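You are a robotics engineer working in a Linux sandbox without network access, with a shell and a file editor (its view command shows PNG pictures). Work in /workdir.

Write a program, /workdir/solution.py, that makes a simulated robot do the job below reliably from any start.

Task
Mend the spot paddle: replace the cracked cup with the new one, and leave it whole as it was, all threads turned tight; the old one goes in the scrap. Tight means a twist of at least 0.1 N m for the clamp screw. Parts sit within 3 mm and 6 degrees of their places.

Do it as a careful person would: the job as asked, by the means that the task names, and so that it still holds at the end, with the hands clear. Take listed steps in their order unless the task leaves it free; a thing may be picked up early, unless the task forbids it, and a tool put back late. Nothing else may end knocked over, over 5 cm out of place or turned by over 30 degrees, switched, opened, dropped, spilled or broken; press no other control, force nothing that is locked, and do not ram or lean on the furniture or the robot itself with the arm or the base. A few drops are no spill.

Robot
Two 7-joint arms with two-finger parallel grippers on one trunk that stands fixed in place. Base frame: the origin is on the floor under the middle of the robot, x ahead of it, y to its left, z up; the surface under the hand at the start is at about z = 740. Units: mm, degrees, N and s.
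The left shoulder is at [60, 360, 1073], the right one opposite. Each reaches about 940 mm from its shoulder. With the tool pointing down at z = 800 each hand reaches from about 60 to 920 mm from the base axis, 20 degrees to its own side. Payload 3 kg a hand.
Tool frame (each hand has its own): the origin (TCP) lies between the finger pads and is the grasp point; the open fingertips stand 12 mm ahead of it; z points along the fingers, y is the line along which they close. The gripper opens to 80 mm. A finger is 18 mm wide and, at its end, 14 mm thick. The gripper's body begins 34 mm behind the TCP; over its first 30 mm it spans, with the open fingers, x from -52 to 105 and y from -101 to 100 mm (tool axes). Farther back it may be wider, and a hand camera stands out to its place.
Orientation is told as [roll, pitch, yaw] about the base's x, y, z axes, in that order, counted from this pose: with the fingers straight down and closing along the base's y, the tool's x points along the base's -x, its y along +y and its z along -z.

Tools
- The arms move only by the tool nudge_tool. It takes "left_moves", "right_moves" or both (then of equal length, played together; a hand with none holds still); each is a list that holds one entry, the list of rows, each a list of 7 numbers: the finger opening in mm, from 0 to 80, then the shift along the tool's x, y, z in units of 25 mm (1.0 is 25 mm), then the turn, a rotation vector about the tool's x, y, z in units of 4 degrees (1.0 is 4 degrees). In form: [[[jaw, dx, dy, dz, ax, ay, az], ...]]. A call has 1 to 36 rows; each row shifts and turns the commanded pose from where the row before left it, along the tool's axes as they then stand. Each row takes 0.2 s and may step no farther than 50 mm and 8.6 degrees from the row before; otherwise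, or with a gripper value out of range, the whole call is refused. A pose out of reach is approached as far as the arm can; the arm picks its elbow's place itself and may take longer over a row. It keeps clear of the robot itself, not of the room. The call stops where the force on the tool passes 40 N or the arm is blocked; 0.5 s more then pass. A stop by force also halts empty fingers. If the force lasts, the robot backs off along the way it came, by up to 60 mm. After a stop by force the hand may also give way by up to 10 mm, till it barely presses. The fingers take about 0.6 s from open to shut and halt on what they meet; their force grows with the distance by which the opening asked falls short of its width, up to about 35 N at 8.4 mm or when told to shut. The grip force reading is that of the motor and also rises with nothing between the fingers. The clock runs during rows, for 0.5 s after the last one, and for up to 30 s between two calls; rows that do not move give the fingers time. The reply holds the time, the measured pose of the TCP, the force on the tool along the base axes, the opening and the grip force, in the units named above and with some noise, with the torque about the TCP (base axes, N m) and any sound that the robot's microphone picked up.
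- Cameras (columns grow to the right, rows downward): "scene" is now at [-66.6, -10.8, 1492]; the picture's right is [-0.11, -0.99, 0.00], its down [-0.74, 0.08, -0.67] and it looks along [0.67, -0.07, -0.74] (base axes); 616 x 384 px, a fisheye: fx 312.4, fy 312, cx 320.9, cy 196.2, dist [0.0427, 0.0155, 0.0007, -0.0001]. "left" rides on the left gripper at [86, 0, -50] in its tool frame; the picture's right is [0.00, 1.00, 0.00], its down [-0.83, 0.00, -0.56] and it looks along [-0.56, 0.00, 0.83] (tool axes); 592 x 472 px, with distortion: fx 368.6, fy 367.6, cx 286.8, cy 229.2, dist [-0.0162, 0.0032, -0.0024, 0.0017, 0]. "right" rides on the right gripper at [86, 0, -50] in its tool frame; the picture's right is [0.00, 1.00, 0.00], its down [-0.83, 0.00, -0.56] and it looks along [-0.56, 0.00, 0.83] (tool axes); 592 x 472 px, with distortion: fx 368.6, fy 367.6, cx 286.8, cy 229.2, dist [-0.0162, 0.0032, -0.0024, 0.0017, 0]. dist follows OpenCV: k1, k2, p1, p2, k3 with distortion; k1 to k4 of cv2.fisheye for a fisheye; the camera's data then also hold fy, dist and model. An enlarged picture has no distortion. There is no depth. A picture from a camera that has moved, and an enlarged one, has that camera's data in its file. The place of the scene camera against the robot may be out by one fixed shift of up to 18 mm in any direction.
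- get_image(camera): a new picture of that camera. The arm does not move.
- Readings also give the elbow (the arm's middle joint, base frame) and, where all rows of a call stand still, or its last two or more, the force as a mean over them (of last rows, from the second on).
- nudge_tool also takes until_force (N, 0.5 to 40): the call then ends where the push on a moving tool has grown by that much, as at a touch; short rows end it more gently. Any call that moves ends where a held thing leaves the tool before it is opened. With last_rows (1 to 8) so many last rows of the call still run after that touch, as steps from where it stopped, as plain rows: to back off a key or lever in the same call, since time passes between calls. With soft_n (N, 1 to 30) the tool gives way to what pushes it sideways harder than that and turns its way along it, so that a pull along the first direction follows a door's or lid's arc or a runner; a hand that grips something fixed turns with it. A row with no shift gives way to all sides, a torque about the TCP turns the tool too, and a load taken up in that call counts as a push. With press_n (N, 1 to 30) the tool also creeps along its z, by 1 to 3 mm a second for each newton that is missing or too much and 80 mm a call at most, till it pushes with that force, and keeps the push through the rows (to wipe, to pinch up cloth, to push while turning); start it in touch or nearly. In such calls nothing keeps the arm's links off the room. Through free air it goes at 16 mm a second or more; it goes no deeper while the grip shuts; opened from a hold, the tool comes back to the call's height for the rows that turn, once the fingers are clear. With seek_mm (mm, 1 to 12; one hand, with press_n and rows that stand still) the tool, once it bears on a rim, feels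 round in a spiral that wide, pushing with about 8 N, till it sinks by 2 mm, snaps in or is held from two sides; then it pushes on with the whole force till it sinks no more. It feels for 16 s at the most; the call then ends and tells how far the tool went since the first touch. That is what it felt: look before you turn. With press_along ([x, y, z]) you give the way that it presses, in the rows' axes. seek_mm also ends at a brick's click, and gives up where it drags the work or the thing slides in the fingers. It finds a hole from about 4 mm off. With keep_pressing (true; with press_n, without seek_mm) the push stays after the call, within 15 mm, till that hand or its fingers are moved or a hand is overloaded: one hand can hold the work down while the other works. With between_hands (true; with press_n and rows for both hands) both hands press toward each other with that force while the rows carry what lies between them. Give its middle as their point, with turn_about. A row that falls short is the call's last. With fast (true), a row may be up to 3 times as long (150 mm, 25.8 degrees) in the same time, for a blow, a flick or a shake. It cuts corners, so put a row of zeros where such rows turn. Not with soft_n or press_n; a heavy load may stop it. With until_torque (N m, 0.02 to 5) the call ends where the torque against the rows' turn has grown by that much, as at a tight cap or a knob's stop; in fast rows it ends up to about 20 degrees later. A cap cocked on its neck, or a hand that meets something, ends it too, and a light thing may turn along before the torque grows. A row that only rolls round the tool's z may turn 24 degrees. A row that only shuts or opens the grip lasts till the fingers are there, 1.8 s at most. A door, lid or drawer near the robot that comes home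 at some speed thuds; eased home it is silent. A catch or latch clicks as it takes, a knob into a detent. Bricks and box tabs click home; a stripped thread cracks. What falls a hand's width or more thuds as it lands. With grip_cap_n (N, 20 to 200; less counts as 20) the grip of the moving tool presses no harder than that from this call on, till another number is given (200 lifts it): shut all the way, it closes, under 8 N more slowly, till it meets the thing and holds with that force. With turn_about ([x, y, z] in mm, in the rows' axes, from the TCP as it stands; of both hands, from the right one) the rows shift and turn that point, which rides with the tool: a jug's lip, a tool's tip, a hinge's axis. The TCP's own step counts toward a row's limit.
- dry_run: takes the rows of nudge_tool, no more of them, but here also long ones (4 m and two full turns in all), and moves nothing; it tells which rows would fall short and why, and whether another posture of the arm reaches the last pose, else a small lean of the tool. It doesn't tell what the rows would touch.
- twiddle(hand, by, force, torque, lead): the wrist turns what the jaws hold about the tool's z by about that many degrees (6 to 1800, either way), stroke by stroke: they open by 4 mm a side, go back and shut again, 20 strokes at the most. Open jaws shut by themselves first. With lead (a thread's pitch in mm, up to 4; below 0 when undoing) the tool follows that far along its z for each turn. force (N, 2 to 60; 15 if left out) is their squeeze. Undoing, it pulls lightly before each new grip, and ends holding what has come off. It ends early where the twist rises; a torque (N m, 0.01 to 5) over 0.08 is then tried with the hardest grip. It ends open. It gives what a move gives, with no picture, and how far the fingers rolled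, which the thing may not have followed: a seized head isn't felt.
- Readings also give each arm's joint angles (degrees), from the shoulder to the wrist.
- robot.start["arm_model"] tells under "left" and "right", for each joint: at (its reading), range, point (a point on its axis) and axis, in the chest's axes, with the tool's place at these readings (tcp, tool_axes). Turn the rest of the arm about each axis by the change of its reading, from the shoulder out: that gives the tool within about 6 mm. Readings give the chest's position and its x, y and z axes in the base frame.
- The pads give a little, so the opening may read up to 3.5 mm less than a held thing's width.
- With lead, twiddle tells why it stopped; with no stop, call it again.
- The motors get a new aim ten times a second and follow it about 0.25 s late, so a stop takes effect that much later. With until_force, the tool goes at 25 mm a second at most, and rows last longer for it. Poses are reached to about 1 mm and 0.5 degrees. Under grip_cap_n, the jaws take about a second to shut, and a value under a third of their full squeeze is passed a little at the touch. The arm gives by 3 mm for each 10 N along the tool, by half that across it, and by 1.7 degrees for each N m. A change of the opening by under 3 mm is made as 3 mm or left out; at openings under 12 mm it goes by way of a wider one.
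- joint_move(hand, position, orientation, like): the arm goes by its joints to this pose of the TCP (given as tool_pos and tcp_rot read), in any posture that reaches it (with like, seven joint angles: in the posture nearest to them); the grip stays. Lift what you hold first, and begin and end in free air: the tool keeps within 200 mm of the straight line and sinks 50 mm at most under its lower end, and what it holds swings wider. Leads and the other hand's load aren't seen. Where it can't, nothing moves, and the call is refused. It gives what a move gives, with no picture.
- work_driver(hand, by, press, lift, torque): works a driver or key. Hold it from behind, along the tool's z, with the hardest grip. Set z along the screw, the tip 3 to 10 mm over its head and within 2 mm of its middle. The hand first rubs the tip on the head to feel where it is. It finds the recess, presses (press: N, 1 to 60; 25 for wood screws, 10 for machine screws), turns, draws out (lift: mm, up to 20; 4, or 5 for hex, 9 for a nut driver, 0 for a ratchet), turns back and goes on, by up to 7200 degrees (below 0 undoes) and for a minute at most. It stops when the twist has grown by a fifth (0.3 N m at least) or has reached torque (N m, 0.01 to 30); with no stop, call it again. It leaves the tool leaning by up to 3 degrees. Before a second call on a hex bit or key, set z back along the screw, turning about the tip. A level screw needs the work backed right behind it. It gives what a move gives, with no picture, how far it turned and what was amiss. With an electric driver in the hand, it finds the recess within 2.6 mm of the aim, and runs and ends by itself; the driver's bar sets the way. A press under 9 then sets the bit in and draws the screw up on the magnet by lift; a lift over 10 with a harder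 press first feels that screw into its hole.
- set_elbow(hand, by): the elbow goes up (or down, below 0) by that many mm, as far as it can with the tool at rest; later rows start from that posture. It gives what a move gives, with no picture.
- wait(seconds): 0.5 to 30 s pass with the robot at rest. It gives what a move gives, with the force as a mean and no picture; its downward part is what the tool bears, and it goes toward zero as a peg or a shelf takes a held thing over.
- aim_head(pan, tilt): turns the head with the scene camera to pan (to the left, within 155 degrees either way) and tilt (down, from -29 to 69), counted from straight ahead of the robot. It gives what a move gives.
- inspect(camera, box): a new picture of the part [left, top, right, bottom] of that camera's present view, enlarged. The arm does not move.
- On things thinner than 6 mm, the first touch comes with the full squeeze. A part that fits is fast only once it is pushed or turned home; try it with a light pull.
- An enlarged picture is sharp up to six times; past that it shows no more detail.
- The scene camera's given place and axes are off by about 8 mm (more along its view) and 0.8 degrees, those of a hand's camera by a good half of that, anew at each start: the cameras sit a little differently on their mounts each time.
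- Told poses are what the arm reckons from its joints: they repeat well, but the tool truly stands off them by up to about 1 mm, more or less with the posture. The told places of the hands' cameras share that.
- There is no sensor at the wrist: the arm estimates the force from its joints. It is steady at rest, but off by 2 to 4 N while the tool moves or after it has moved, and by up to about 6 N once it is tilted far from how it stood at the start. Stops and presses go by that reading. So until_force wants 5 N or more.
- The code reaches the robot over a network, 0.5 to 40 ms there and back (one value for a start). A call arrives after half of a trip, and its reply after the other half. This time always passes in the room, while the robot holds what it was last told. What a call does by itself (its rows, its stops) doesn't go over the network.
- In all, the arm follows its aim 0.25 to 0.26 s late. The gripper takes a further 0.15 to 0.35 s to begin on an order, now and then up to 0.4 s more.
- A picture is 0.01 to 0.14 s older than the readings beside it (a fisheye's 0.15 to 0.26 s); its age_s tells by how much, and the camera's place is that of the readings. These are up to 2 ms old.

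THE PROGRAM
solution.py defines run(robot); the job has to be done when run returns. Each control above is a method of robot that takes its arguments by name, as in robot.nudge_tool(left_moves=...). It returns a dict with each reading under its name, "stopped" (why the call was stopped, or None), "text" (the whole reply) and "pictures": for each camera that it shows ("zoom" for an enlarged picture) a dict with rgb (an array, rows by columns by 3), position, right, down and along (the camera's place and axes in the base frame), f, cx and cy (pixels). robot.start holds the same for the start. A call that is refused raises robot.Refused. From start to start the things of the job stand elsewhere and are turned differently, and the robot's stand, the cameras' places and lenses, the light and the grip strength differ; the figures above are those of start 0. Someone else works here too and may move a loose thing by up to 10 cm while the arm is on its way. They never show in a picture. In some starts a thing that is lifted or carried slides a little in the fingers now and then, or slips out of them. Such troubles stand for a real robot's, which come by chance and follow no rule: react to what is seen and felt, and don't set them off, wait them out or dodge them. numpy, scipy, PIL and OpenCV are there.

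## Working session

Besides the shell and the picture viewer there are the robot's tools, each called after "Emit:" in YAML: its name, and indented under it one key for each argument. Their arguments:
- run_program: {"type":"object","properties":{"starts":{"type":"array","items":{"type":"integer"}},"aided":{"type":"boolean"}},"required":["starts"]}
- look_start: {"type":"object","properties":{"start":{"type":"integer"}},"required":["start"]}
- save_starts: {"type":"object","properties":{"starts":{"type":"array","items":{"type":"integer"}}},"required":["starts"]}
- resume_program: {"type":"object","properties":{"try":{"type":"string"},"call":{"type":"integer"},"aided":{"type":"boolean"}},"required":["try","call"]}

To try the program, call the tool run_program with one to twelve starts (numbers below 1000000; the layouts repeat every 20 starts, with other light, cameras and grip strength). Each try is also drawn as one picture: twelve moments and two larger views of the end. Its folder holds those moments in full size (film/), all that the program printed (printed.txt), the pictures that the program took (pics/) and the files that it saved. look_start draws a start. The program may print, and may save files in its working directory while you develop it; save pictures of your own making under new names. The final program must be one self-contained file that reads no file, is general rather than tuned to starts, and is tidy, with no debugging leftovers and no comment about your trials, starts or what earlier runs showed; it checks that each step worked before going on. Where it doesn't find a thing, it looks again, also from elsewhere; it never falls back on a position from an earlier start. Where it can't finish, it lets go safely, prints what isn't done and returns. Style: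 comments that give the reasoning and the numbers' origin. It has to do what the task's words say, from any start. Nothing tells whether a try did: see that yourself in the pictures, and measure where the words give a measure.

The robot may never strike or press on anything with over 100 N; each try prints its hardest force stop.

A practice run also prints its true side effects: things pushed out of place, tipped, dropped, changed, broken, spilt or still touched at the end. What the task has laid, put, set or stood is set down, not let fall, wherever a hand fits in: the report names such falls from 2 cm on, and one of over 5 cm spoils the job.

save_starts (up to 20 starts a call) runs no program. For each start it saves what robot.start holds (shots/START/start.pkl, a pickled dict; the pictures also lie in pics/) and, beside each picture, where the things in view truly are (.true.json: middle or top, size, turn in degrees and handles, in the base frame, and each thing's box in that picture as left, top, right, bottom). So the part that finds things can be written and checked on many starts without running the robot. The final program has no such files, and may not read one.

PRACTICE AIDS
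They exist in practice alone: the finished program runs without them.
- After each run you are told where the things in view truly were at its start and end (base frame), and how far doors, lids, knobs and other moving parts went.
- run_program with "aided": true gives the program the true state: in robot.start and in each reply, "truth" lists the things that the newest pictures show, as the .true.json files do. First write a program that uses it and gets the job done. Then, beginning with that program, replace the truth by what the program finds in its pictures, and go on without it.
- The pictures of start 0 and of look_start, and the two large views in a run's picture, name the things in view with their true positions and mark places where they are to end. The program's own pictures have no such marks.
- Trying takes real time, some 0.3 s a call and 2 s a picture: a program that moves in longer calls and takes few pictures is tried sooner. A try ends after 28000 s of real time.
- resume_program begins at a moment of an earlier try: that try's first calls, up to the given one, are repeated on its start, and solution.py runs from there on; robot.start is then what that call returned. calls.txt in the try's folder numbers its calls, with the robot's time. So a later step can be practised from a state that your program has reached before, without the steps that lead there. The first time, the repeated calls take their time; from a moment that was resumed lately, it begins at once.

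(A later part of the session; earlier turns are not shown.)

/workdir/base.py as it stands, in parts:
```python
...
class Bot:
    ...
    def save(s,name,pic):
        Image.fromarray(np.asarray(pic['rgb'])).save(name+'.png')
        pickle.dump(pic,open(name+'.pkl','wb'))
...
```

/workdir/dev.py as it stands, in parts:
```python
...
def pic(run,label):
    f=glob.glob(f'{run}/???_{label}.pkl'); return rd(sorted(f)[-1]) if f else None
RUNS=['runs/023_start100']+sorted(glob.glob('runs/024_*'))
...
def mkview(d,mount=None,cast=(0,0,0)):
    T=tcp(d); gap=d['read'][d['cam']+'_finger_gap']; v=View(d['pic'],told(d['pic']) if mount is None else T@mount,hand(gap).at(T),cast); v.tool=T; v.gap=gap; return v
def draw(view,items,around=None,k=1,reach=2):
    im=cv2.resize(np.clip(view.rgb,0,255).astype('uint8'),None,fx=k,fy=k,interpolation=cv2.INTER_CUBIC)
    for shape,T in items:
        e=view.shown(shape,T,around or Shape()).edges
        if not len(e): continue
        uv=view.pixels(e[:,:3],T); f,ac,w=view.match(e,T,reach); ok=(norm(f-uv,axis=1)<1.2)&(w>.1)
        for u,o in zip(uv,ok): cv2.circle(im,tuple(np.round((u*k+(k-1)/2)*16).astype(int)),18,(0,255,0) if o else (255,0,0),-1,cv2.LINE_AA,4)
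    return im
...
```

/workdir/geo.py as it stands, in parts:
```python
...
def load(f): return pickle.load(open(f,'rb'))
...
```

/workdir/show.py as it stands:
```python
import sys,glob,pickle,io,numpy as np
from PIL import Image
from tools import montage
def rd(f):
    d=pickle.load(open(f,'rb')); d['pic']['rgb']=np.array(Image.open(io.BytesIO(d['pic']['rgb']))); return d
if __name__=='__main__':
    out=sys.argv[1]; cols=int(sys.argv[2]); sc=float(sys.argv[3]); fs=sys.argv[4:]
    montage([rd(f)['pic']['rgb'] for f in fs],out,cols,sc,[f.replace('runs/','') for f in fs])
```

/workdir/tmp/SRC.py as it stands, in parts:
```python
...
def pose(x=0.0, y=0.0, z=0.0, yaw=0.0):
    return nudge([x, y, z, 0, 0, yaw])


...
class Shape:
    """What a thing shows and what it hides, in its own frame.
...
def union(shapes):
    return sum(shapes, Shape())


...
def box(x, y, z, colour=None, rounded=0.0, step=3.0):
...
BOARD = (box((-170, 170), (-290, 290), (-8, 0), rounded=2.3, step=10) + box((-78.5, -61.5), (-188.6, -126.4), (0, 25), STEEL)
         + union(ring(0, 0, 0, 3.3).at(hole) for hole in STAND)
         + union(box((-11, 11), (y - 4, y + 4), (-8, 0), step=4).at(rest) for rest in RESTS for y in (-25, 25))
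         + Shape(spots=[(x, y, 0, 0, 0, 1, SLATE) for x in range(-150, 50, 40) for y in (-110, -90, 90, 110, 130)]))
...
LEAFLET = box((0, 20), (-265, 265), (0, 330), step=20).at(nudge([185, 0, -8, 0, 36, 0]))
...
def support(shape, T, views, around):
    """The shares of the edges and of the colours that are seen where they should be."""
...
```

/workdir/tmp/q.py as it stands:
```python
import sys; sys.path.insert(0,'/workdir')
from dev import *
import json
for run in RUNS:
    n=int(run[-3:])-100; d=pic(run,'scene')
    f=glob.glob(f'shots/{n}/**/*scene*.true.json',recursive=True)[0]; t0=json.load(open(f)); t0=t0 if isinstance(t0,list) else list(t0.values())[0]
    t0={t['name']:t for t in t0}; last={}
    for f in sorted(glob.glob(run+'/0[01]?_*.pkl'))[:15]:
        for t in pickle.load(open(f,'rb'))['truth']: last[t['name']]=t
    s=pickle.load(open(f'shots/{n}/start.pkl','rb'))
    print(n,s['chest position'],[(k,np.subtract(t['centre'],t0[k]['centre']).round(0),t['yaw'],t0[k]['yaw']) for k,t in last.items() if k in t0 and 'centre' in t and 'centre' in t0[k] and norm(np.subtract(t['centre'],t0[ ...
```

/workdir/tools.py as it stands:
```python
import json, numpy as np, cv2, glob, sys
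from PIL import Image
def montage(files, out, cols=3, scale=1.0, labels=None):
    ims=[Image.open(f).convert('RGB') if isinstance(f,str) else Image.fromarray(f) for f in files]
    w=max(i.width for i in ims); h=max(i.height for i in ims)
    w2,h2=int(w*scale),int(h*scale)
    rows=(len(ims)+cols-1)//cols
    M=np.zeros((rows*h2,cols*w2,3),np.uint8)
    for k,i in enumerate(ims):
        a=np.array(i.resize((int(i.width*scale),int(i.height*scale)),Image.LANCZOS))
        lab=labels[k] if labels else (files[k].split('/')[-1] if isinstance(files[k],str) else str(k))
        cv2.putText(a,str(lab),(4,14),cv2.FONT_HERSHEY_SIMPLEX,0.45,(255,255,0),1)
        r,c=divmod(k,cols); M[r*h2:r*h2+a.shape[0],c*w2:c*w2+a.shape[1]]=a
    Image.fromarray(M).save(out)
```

```bash
cd /workdir; grep -B2 -A1 "held thing left" runs/024*/printed.txt | cut -c6-230 | sed 's/printed.txt//' | head -50; sed -i 's/t0=t0 if isinstance(t0,list) else list(t0.values())\[0\]/t0=t0 if isinstance(t0,list) else [v for v in t0.values() if isinstance(v,list)][0]/' tmp/q.py; python tmp/q.py
```

```text
024_start103/-  256 627.9 l [450.4, 430.4, 1079.3] [0.0, 0.0, -0.2] F[-0.3, 0.4, -0.6] gap 34.1 0.0 el1378 j7 -25.7  {'stops so far': '1, the hardest at 40 N'}
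024_start103/-  258 629.7 l [450.7, 430.2, 1020.3] [0.0, 0.0, -0.1] F[-1.7, 0.4, 0.4] gap 34.1 0.1 el1384 j7 -25.7  {'stops so far': '1, the hardest at 40 N'}
024_start103/:  260 631.2 r [403.3, -37.0, 856.4] [0.0, 0.2, 130.1] F[-0.2, 1.0, -1.1] gap 0.0 20.2 el1354 j7 -62.8 stopped in row 5 (right hand): the held thing left the tool; the commanded pose is now the {'stops
024_start103/-  262 636.4 r [450.3, -430.3, 1020.3] [0.0, 0.0, 0.1] F[0.1, 0.3, -2.5] gap 0.0 21.2 el1363 j7 -34.2  {'stops so far': '1, the hardest at 40 N'}

024_start104/-  255 613.0 l [449.4, 429.8, 1079.5] [0.2, -0.3, -0.1] F[0.4, -1.0, -2.3] gap 33.8 0.1 el1390 j7 -14.5  {'stops so far': '1, the hardest at 40 N'}
024_start104/-  257 614.8 l [449.6, 430.0, 1020.2] [0.2, -0.3, -0.1] F[2.5, -0.5, -0.7] gap 33.8 0.1 el1395 j7 -14.2  {'stops so far': '1, the hardest at 40 N'}
024_start104/:  259 616.3 r [504.8, -136.0, 858.3] [0.0, -0.2, 130.0] F[1.8, 0.6, -0.5] gap 0.0 27.6 el1343 j7 -79.2 stopped in row 5 (right hand): the held thing left the tool; the commanded pose is now the {'stop
024_start104/-  261 621.5 r [448.9, -430.4, 1020.4] [-0.1, 0.0, -0.1] F[1.9, 0.5, -1.4] gap 0.0 26.8 el1358 j7 -35.5  {'stops so far': '1, the hardest at 40 N'}

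024_start107/-  107 274.2 l [455.0, 0.6, 813.7] [0.2, -0.1, -89.8] F[0.2, 1.5, 0.5] gap 20.8 40.0 el1316 j7 -25.5  {'stops so far': '2, the hardest at 55 N'}
024_start107/-   T clamp bar [455.0, 0.0, 801.0] -90.0 0
024_start107/:  109 276.1 l [454.5, 0.2, 843.7] [0.2, -0.2, -89.8] F[0.2, 1.5, -1.3] gap 0.0 30.2 el1332 j7 -28.4 stopped in row 6 (left hand): the held thing left the tool; the commanded pose is now the  {'stops s
024_start107/-  110 279.9 l [420.0, 189.1, 812.5] [0.2, -0.1, -89.9] F[1.7, 1.0, 0.0] gap 0.0 30.3 el1367 j7 -47.0  {'stops so far': '2, the hardest at 55 N'}

024_start109/-  155 352.3 l [579.2, 200.1, 777.1] [0.0, 0.2, -179.9] F[0.4, 0.6, 0.1] gap 71.2 42.8 el1302 j7 -148.8  {'stops so far': '1, the hardest at 40 N'}
024_start109/-   T new cup [594.0, 200.0, 765.0] -90.0 0
024_start109/:  157 354.3 l [579.3, 200.0, 806.6] [0.0, 0.2, -179.9] F[0.9, -0.2, -0.7] gap 61.3 0.0 el1318 j7 -150.2 stopped in row 6 (left hand): the held thing left the tool; the commanded pose is now the  {'sto
024_start109/-  158 358.6 l [400.0, 0.2, 842.0] [0.0, 0.2, -179.9] F[0.5, 0.2, 0.0] gap 0.0 33.0 el1352 j7 -119.5  {'stops so far': '1, the hardest at 40 N'}

024_start110/-   T cracked cup [364.0, -51.0, 783.0] -89.0 0
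024_start110/-  140 323.8 r [349.3, -49.9, 824.7] [0.1, 0.0, 178.9] F[-1.7, 0.1, 0.1] gap 71.5 30.4 el1364 j7 -111.7  {'stops so far': '1, the hardest at 40 N'}
024_start110/:  141 325.3 r [364.9, -63.1, 875.5] [0.0, -0.1, 179.1] F[-1.5, -0.2, 0.9] gap 0.0 19.9 el1387 j7 -132.0 stopped in row 4 (right hand): the held thing left the tool; the commanded pose is now the {'sto
024_start110/-   held cracked cup ([345.0, -59.0, 783.0], -84.0, 0) expected [379.4 -63.3 863.5] 0.0

024_start111/-  251 576.3 l [450.1, 430.2, 1080.2] [-0.2, -0.1, -0.1] F[1.0, 0.1, -2.0] gap 33.8 0.0 el1392 j7 -12.8  {'stops so far': '1, the hardest at 52 N'}
024_start111/-  253 578.0 l [450.4, 430.3, 1020.0] [-0.2, 0.0, -0.1] F[0.0, 0.0, -1.6] gap 33.8 0.0 el1396 j7 -12.7  {'stops so far': '1, the hardest at 52 N'}
024_start111/:  255 579.8 r [404.2, -87.6, 872.4] [0.2, 0.4, 130.0] F[0.5, -1.8, 1.1] gap 0.0 26.6 el1379 j7 -77.6 stopped in row 7 (right hand): the held thing left the tool; the commanded pose is now the {'stops 
024_start111/-  257 584.7 r [449.8, -430.6, 1020.0] [-0.1, -0.1, -0.2] F[1.0, -0.7, -0.9] gap 0.0 27.7 el1364 j7 -33.5  {'stops so far': '1, the hardest at 52 N'}

024_start112/-  258 647.3 l [448.9, 430.2, 1080.1] [0.1, 0.1, -0.1] F[1.1, 0.0, -0.6] gap 33.7 0.0 el1370 j7 -29.1  {'stops so far': '2, the hardest at 42 N'}
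024_start112/-  260 649.1 l [450.1, 430.3, 1020.2] [0.1, 0.1, -0.1] F[0.1, -0.3, 0.8] gap 33.7 0.1 el1376 j7 -29.1  {'stops so far': '2, the hardest at 42 N'}
024_start112/:  262 650.7 r [402.3, -36.9, 861.1] [0.4, 0.1, 130.0] F[0.7, 2.1, -1.4] gap 0.0 29.1 el1356 j7 -63.4 stopped in row 6 (right hand): the held thing left the tool; the commanded pose is now the {'stops 
024_start112/-  264 655.8 r [449.9, -429.9, 1019.5] [0.2, -0.2, 0.2] F[0.6, 1.3, -1.0] gap 0.0 29.2 el1359 j7 14.6  {'stops so far': '2, the hardest at 42 N'}
0 [0.1, -0.1, 1073.0] []
1 [0.1, 0.1, 1073.2] []
2 [-0.0, 0.0, 1073.0] []
3 [0.0, -0.2, 1072.8] []
4 [0.0, -0.0, 1073.0] []
5 [0.0, -0.1, 1073.1] []
6 [-0.1, -0.1, 1072.9] []
7 [-0.1, 0.0, 1072.9] []
8 [0.0, 0.1, 1072.8] []
9 [0.1, -0.2, 1072.8] []
10 [-0.2, -0.1, 1073.1] []
11 [-0.0, 0.1, 1073.0] []
12 [0.1, -0.0, 1073.0] []
```

```bash
cd /workdir; grep -i -m6 "twist" runs/026_start100/printed.txt | cut -c1-420; grep -h -m2 "force on the tool passed" runs/024_start107/calls.txt runs/024_start107/printed.txt | cut -c1-300; head -c 900 runs/026_start100/calls.txt; python - <<'E'
import json,glob
t=json.load(open(glob.glob('/workdir/shots/0/**/*scene*.true.json',recursive=True)[0]))
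for k,v in t.items():
    if isinstance(v,list):
        for x in v: print({a:b for a,b in x.items() if a!='box'})
E
```

```text
45 0.12 170.3 [454.6, 86.1, 819.1] [-0.1, 0.0, 107.0] 16.9 [] | the twist at the wrist rose to the torque asked for {'fingers rolled': 21.0, 'strokes': 2}
45 0.12 184.2 [454.8, 85.7, 820.0] [0.1, 0.3, 105.6] 16.1 [] | the twist at the wrist rose to the torque asked for {'fingers rolled': 19.0, 'strokes': 2}
45 0.1 207.2 [454.7, 86.4, 819.2] [0.1, 0.2, 107.1] 16.9 [] | the twist at the wrist rose to the torque asked for {'fingers rolled': 20.0, 'strokes': 2}
45 0.12 251.6 [454.3, 86.5, 819.9] [0.1, 0.4, 117.8] 16.9 [] | the twist at the wrist rose to the torque asked for {'fingers rolled': 11.0, 'strokes': 2}
45 0.12 264.8 [454.9, 86.0, 820.0] [0.0, 0.0, 113.1] 16.1 [] | the twist at the wrist rose to the torque asked for {'fingers rolled': 10.0, 'strokes': 2}
45 0.12 278.3 [454.5, 86.5, 820.0] [-0.1, 0.0, 109.8] 16.1 [] | the twist at the wrist rose to the torque asked for {'fingers rolled': 11.0, 'strokes': 2}
  98 259.5 r [415.2, -180.4, 786.1] [-0.1, 0.1, 89.9] F[-1.0, -1.6, 2.7] gap 9.2 39.6 el1341 j7 -25.0 stopped in row 14 (right hand): the force on the tool passed its limit at 40 N (the readin {'stops so far': '1, the hardest at 40 N'}
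  99 260.2 r [415.1, -180.3, 786.4] [-0.1, 0.1, 89.9] F[-0.5, -0.6, 0.5] gap 19.2 0.1 el1341 j7 -25.1 stopped in row 1 (right hand): the force on the tool passed its limit at 55 N (the reading {'stops so far': '2, the hardest at 55 N'}
1 2.6 s nudge_tool
2 5.7 s nudge_tool
3 10.9 s nudge_tool
4 14.0 s nudge_tool
5 14.7 s nudge_tool
6 15.8 s wait
7 15.8 s get_image
8 18.0 s nudge_tool
9 18.7 s nudge_tool
10 19.7 s wait
11 19.8 s get_image
12 24.4 s nudge_tool
13 25.1 s nudge_tool
14 26.1 s wait
15 26.1 s get_image
16 28.5 s nudge_tool
17 29.3 s nudge_tool
18 30.3 s wait
19 30.3 s get_image
20 34.9 s nudge_tool
21 35.6 s nudge_tool
22 36.7 s wait
23 36.7 s get_image
24 38.9 s nudge_tool
25 39.6 s nudge_tool
26 40.6 s wait
27 40.7 s get_image
28 45.9 s nudge_tool
29 49.8 s nudge_tool
30 49.8 s get_image
31 51.2 s nudge_tool
32 52.5 s nudge_tool
33 53.7 s nudge_tool
34 53.7 s get_image
35 54.7 s nudge_tool
36 55.6 s nudge_tool
37 56.6 s nudge_tool
38 57.5 s nudge_tool
39 58.4 s nudge_tool
40 60.2 s nudge_tool
41 64.7 s nudge_tool
42 64.8 s get_image
43 66.2 s nudge_tool
44 67.5 s nudge_tool
45 69.2 s nudge_tool
46 70.7 s n{'name': 'new cup', 'centre': [595.0, 250.0, 765.0], 'size': [100.0, 105.0, 34.0], 'yaw': -90.0, 'tilt': 0, 'foot_top_z': [748.0, 782.0]}
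{'name': 'clamp bar', 'centre': [455.0, 50.0, 801.0], 'size': [100.0, 22.0, 9.0], 'yaw': -90.0, 'tilt': 0, 'foot_top_z': [797.0, 806.0]}
{'name': 'screw cover', 'centre': [455.0, 50.0, 813.0], 'size': [100.0, 22.0, 12.0], 'yaw': -90.0, 'tilt': 0, 'foot_top_z': [807.0, 819.0]}
{'name': 'cracked cup', 'centre': [414.0, 50.0, 783.0], 'size': [100.0, 105.0, 34.0], 'yaw': -90.0, 'tilt': 0, 'foot_top_z': [766.0, 800.0]}
{'name': 'scrap', 'top': [575.0, -90.0, 752.0], 'size': [128.0, 128.0], 'yaw': -90.0}
{'name': 'red scrap tray', 'centre': [575.0, -90.0, 760.0], 'size': [140.0, 140.0, 25.0], 'yaw': -90.0, 'tilt': 0, 'foot_top_z': [748.0, 773.0]}
{'name': 'cross screwdriver', 'centre': [435.0, -208.0, 763.0], 'size': [204.0, 34.0, 31.0], 'yaw': 0.0, 'tilt': 0, 'foot_top_z': [748.0, 779.0], 'handles': [[379.0, -208.0, 763.0]]}
{'name': 'spot paddle leaflet', 'centre': [786.0, 60.0, 873.0], 'size': [420.0, 193.0, 265.0], 'yaw': -86.0, 'tilt': 0, 'foot_top_z': [740.0, 1005.0]}
{'name': 'spot paddle board', 'centre': [485.0, 50.0, 756.0], 'size': [580.0, 340.0, 33.0], 'yaw': -90.0, 'tilt': 0, 'foot_top_z': [740.0, 773.0]}
{'name': 'paddle carrier', 'centre': [427.0, 50.0, 780.0], 'size': [140.0, 150.0, 63.0], 'yaw': -90.0, 'tilt': 0, 'foot_top_z': [748.0, 811.0]}
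{'name': 'grey sorting bin', 'centre': [950.0, -345.0, 767.0], 'size': [130.0, 200.0, 55.0], 'yaw': -90.0, 'tilt': 0, 'foot_top_z': [740.0, 795.0]}
```

```bash
cd /workdir; cat > tmp/q.py <<'E'
import sys; sys.path.insert(0,'/workdir')
from dev import *
cal=pickle.load(open('tmp/cal.pkl','rb')); ims=[]
led=union(box((150,160),(y-32,y+32),(0,11.8),step=4) for y in (0,200))
for run,lab in (('runs/024_start106','newfar'),('runs/024_start109','newfar'),('runs/024_start101','newfar'),('runs/024_start104','newfar')):
    d=pic(run,lab); M,C,B,cast=cal[run,'left']; v=mkview(d,M,cast); ims.append(draw(v,[(led,B),(BOARD,B),(LEAFLET,B)]))
montage(ims,'tmp/m.png',2,1.3)
E
python tmp/q.py
```

```text
(no output)
```

View /workdir/tmp/m.png

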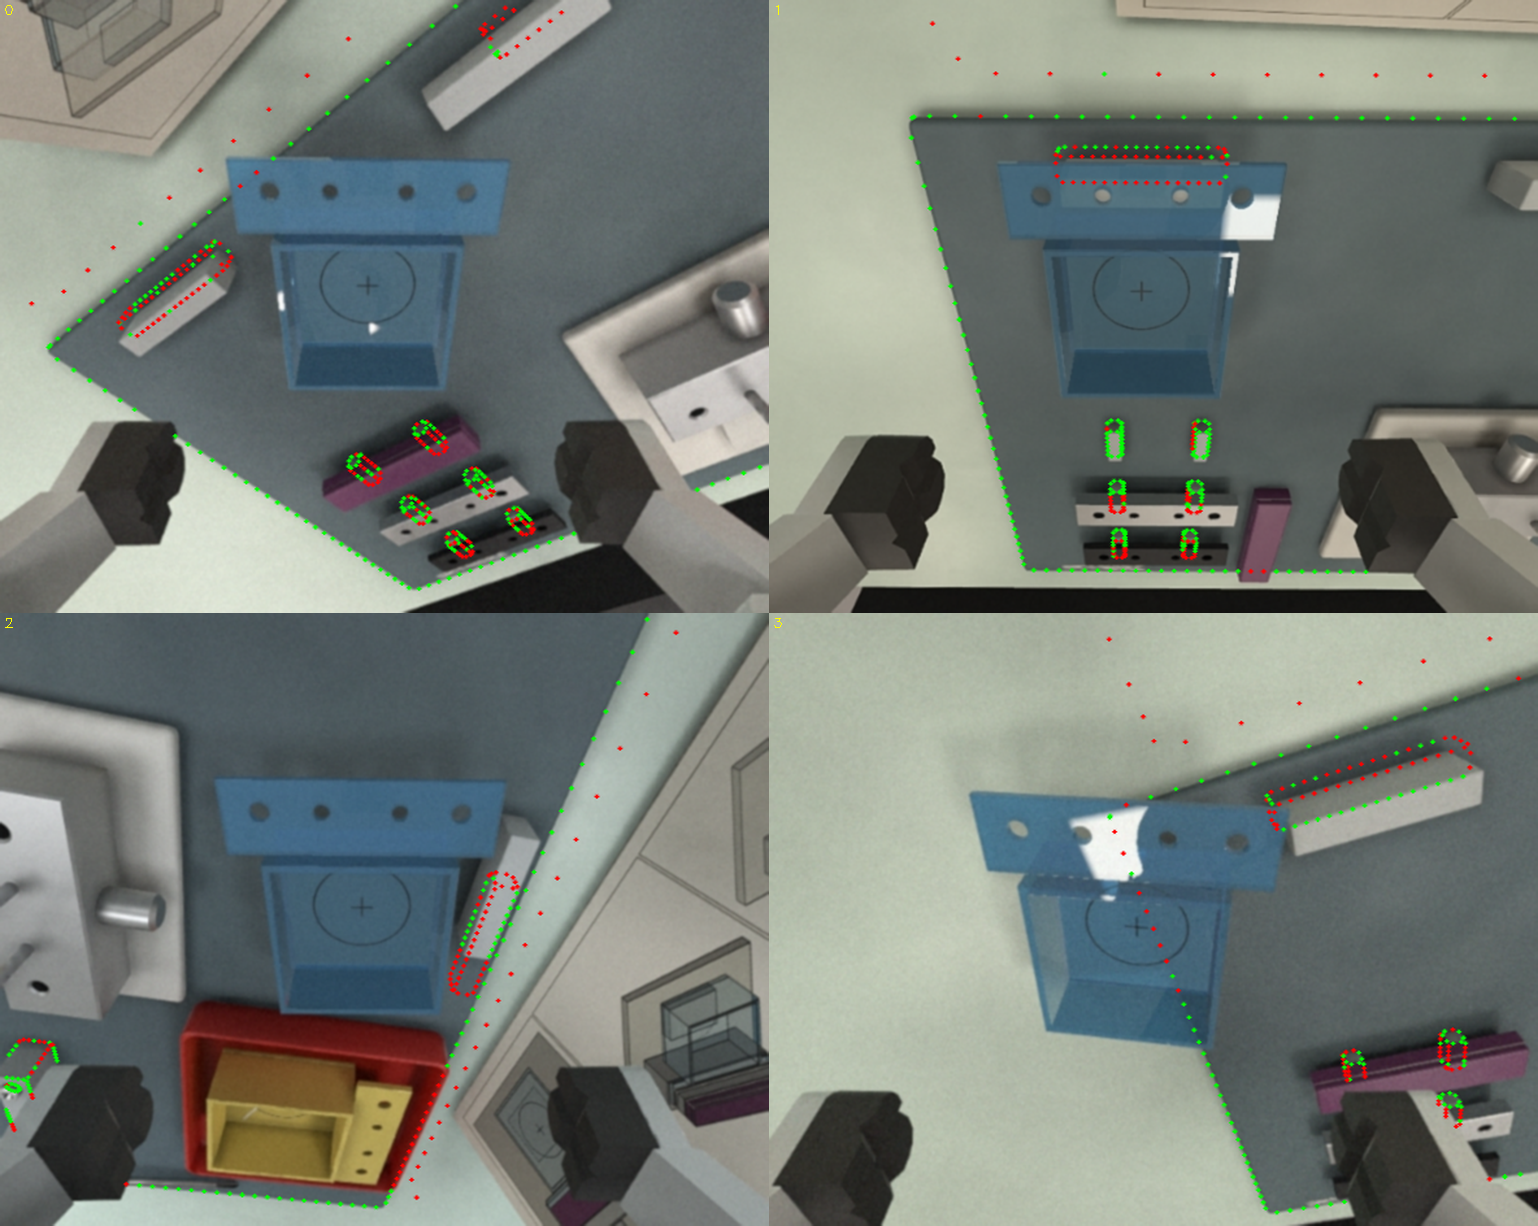

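```bash
cd /workdir; cat > tmp/q.py <<'E'
import sys; sys.path.insert(0,'/workdir')
from dev import *
cal=pickle.load(open('tmp/cal.pkl','rb')); V=[]
for run in RUNS:
    M,C,B,cast=cal[run,'left']
    for lab in 'calA_left','calB_left','calC_left','calD_left','newfar':
        d=pic(run,lab)
        if d: V.append((mkview(d,M,cast),B))
for y0 in 35,200:
  for h in (22,):
    led=box((-5,5),(-32,32),(0,h),step=3)
    best=[]
    for x in range(144,162,2):
      for y in range(y0-12,y0+13,3):
        best.append((np.mean([support(led,B@pose(x,y,0),[v],Shape())[0] for v,B in V[::2]]),x,y))
    print(sorted(best)[-3:]); _,x,y=max(best)
    ims=[draw(v,[(led,B@pose(x,y,0))]) for v,B in (V[34],V[9])]
    montage(ims,f'tmp/m{y0}.png',2,1.3)
E
python tmp/q.py; python -c "
from PIL import Image
a,b=Image.open('/workdir/tmp/m35.png'),Image.open('/workdir/tmp/m200.png'); c=Image.new('RGB',(a.width,a.height*2)); c.paste(a); c.paste(b,(0,a.height)); c.resize((c.width*3//4,c.height*3//4)).save('/workdir/tmp/m.png')"
```

```text
[(np.float64(0.37496223359929953), 150, 26), (np.float64(0.40799562327408817), 150, 29), (np.float64(0.4224757842918539), 150, 32)]
[(np.float64(0.3075217355726018), 150, 203), (np.float64(0.30909736408664656), 150, 200), (np.float64(0.3224448088409842), 150, 197)]
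```

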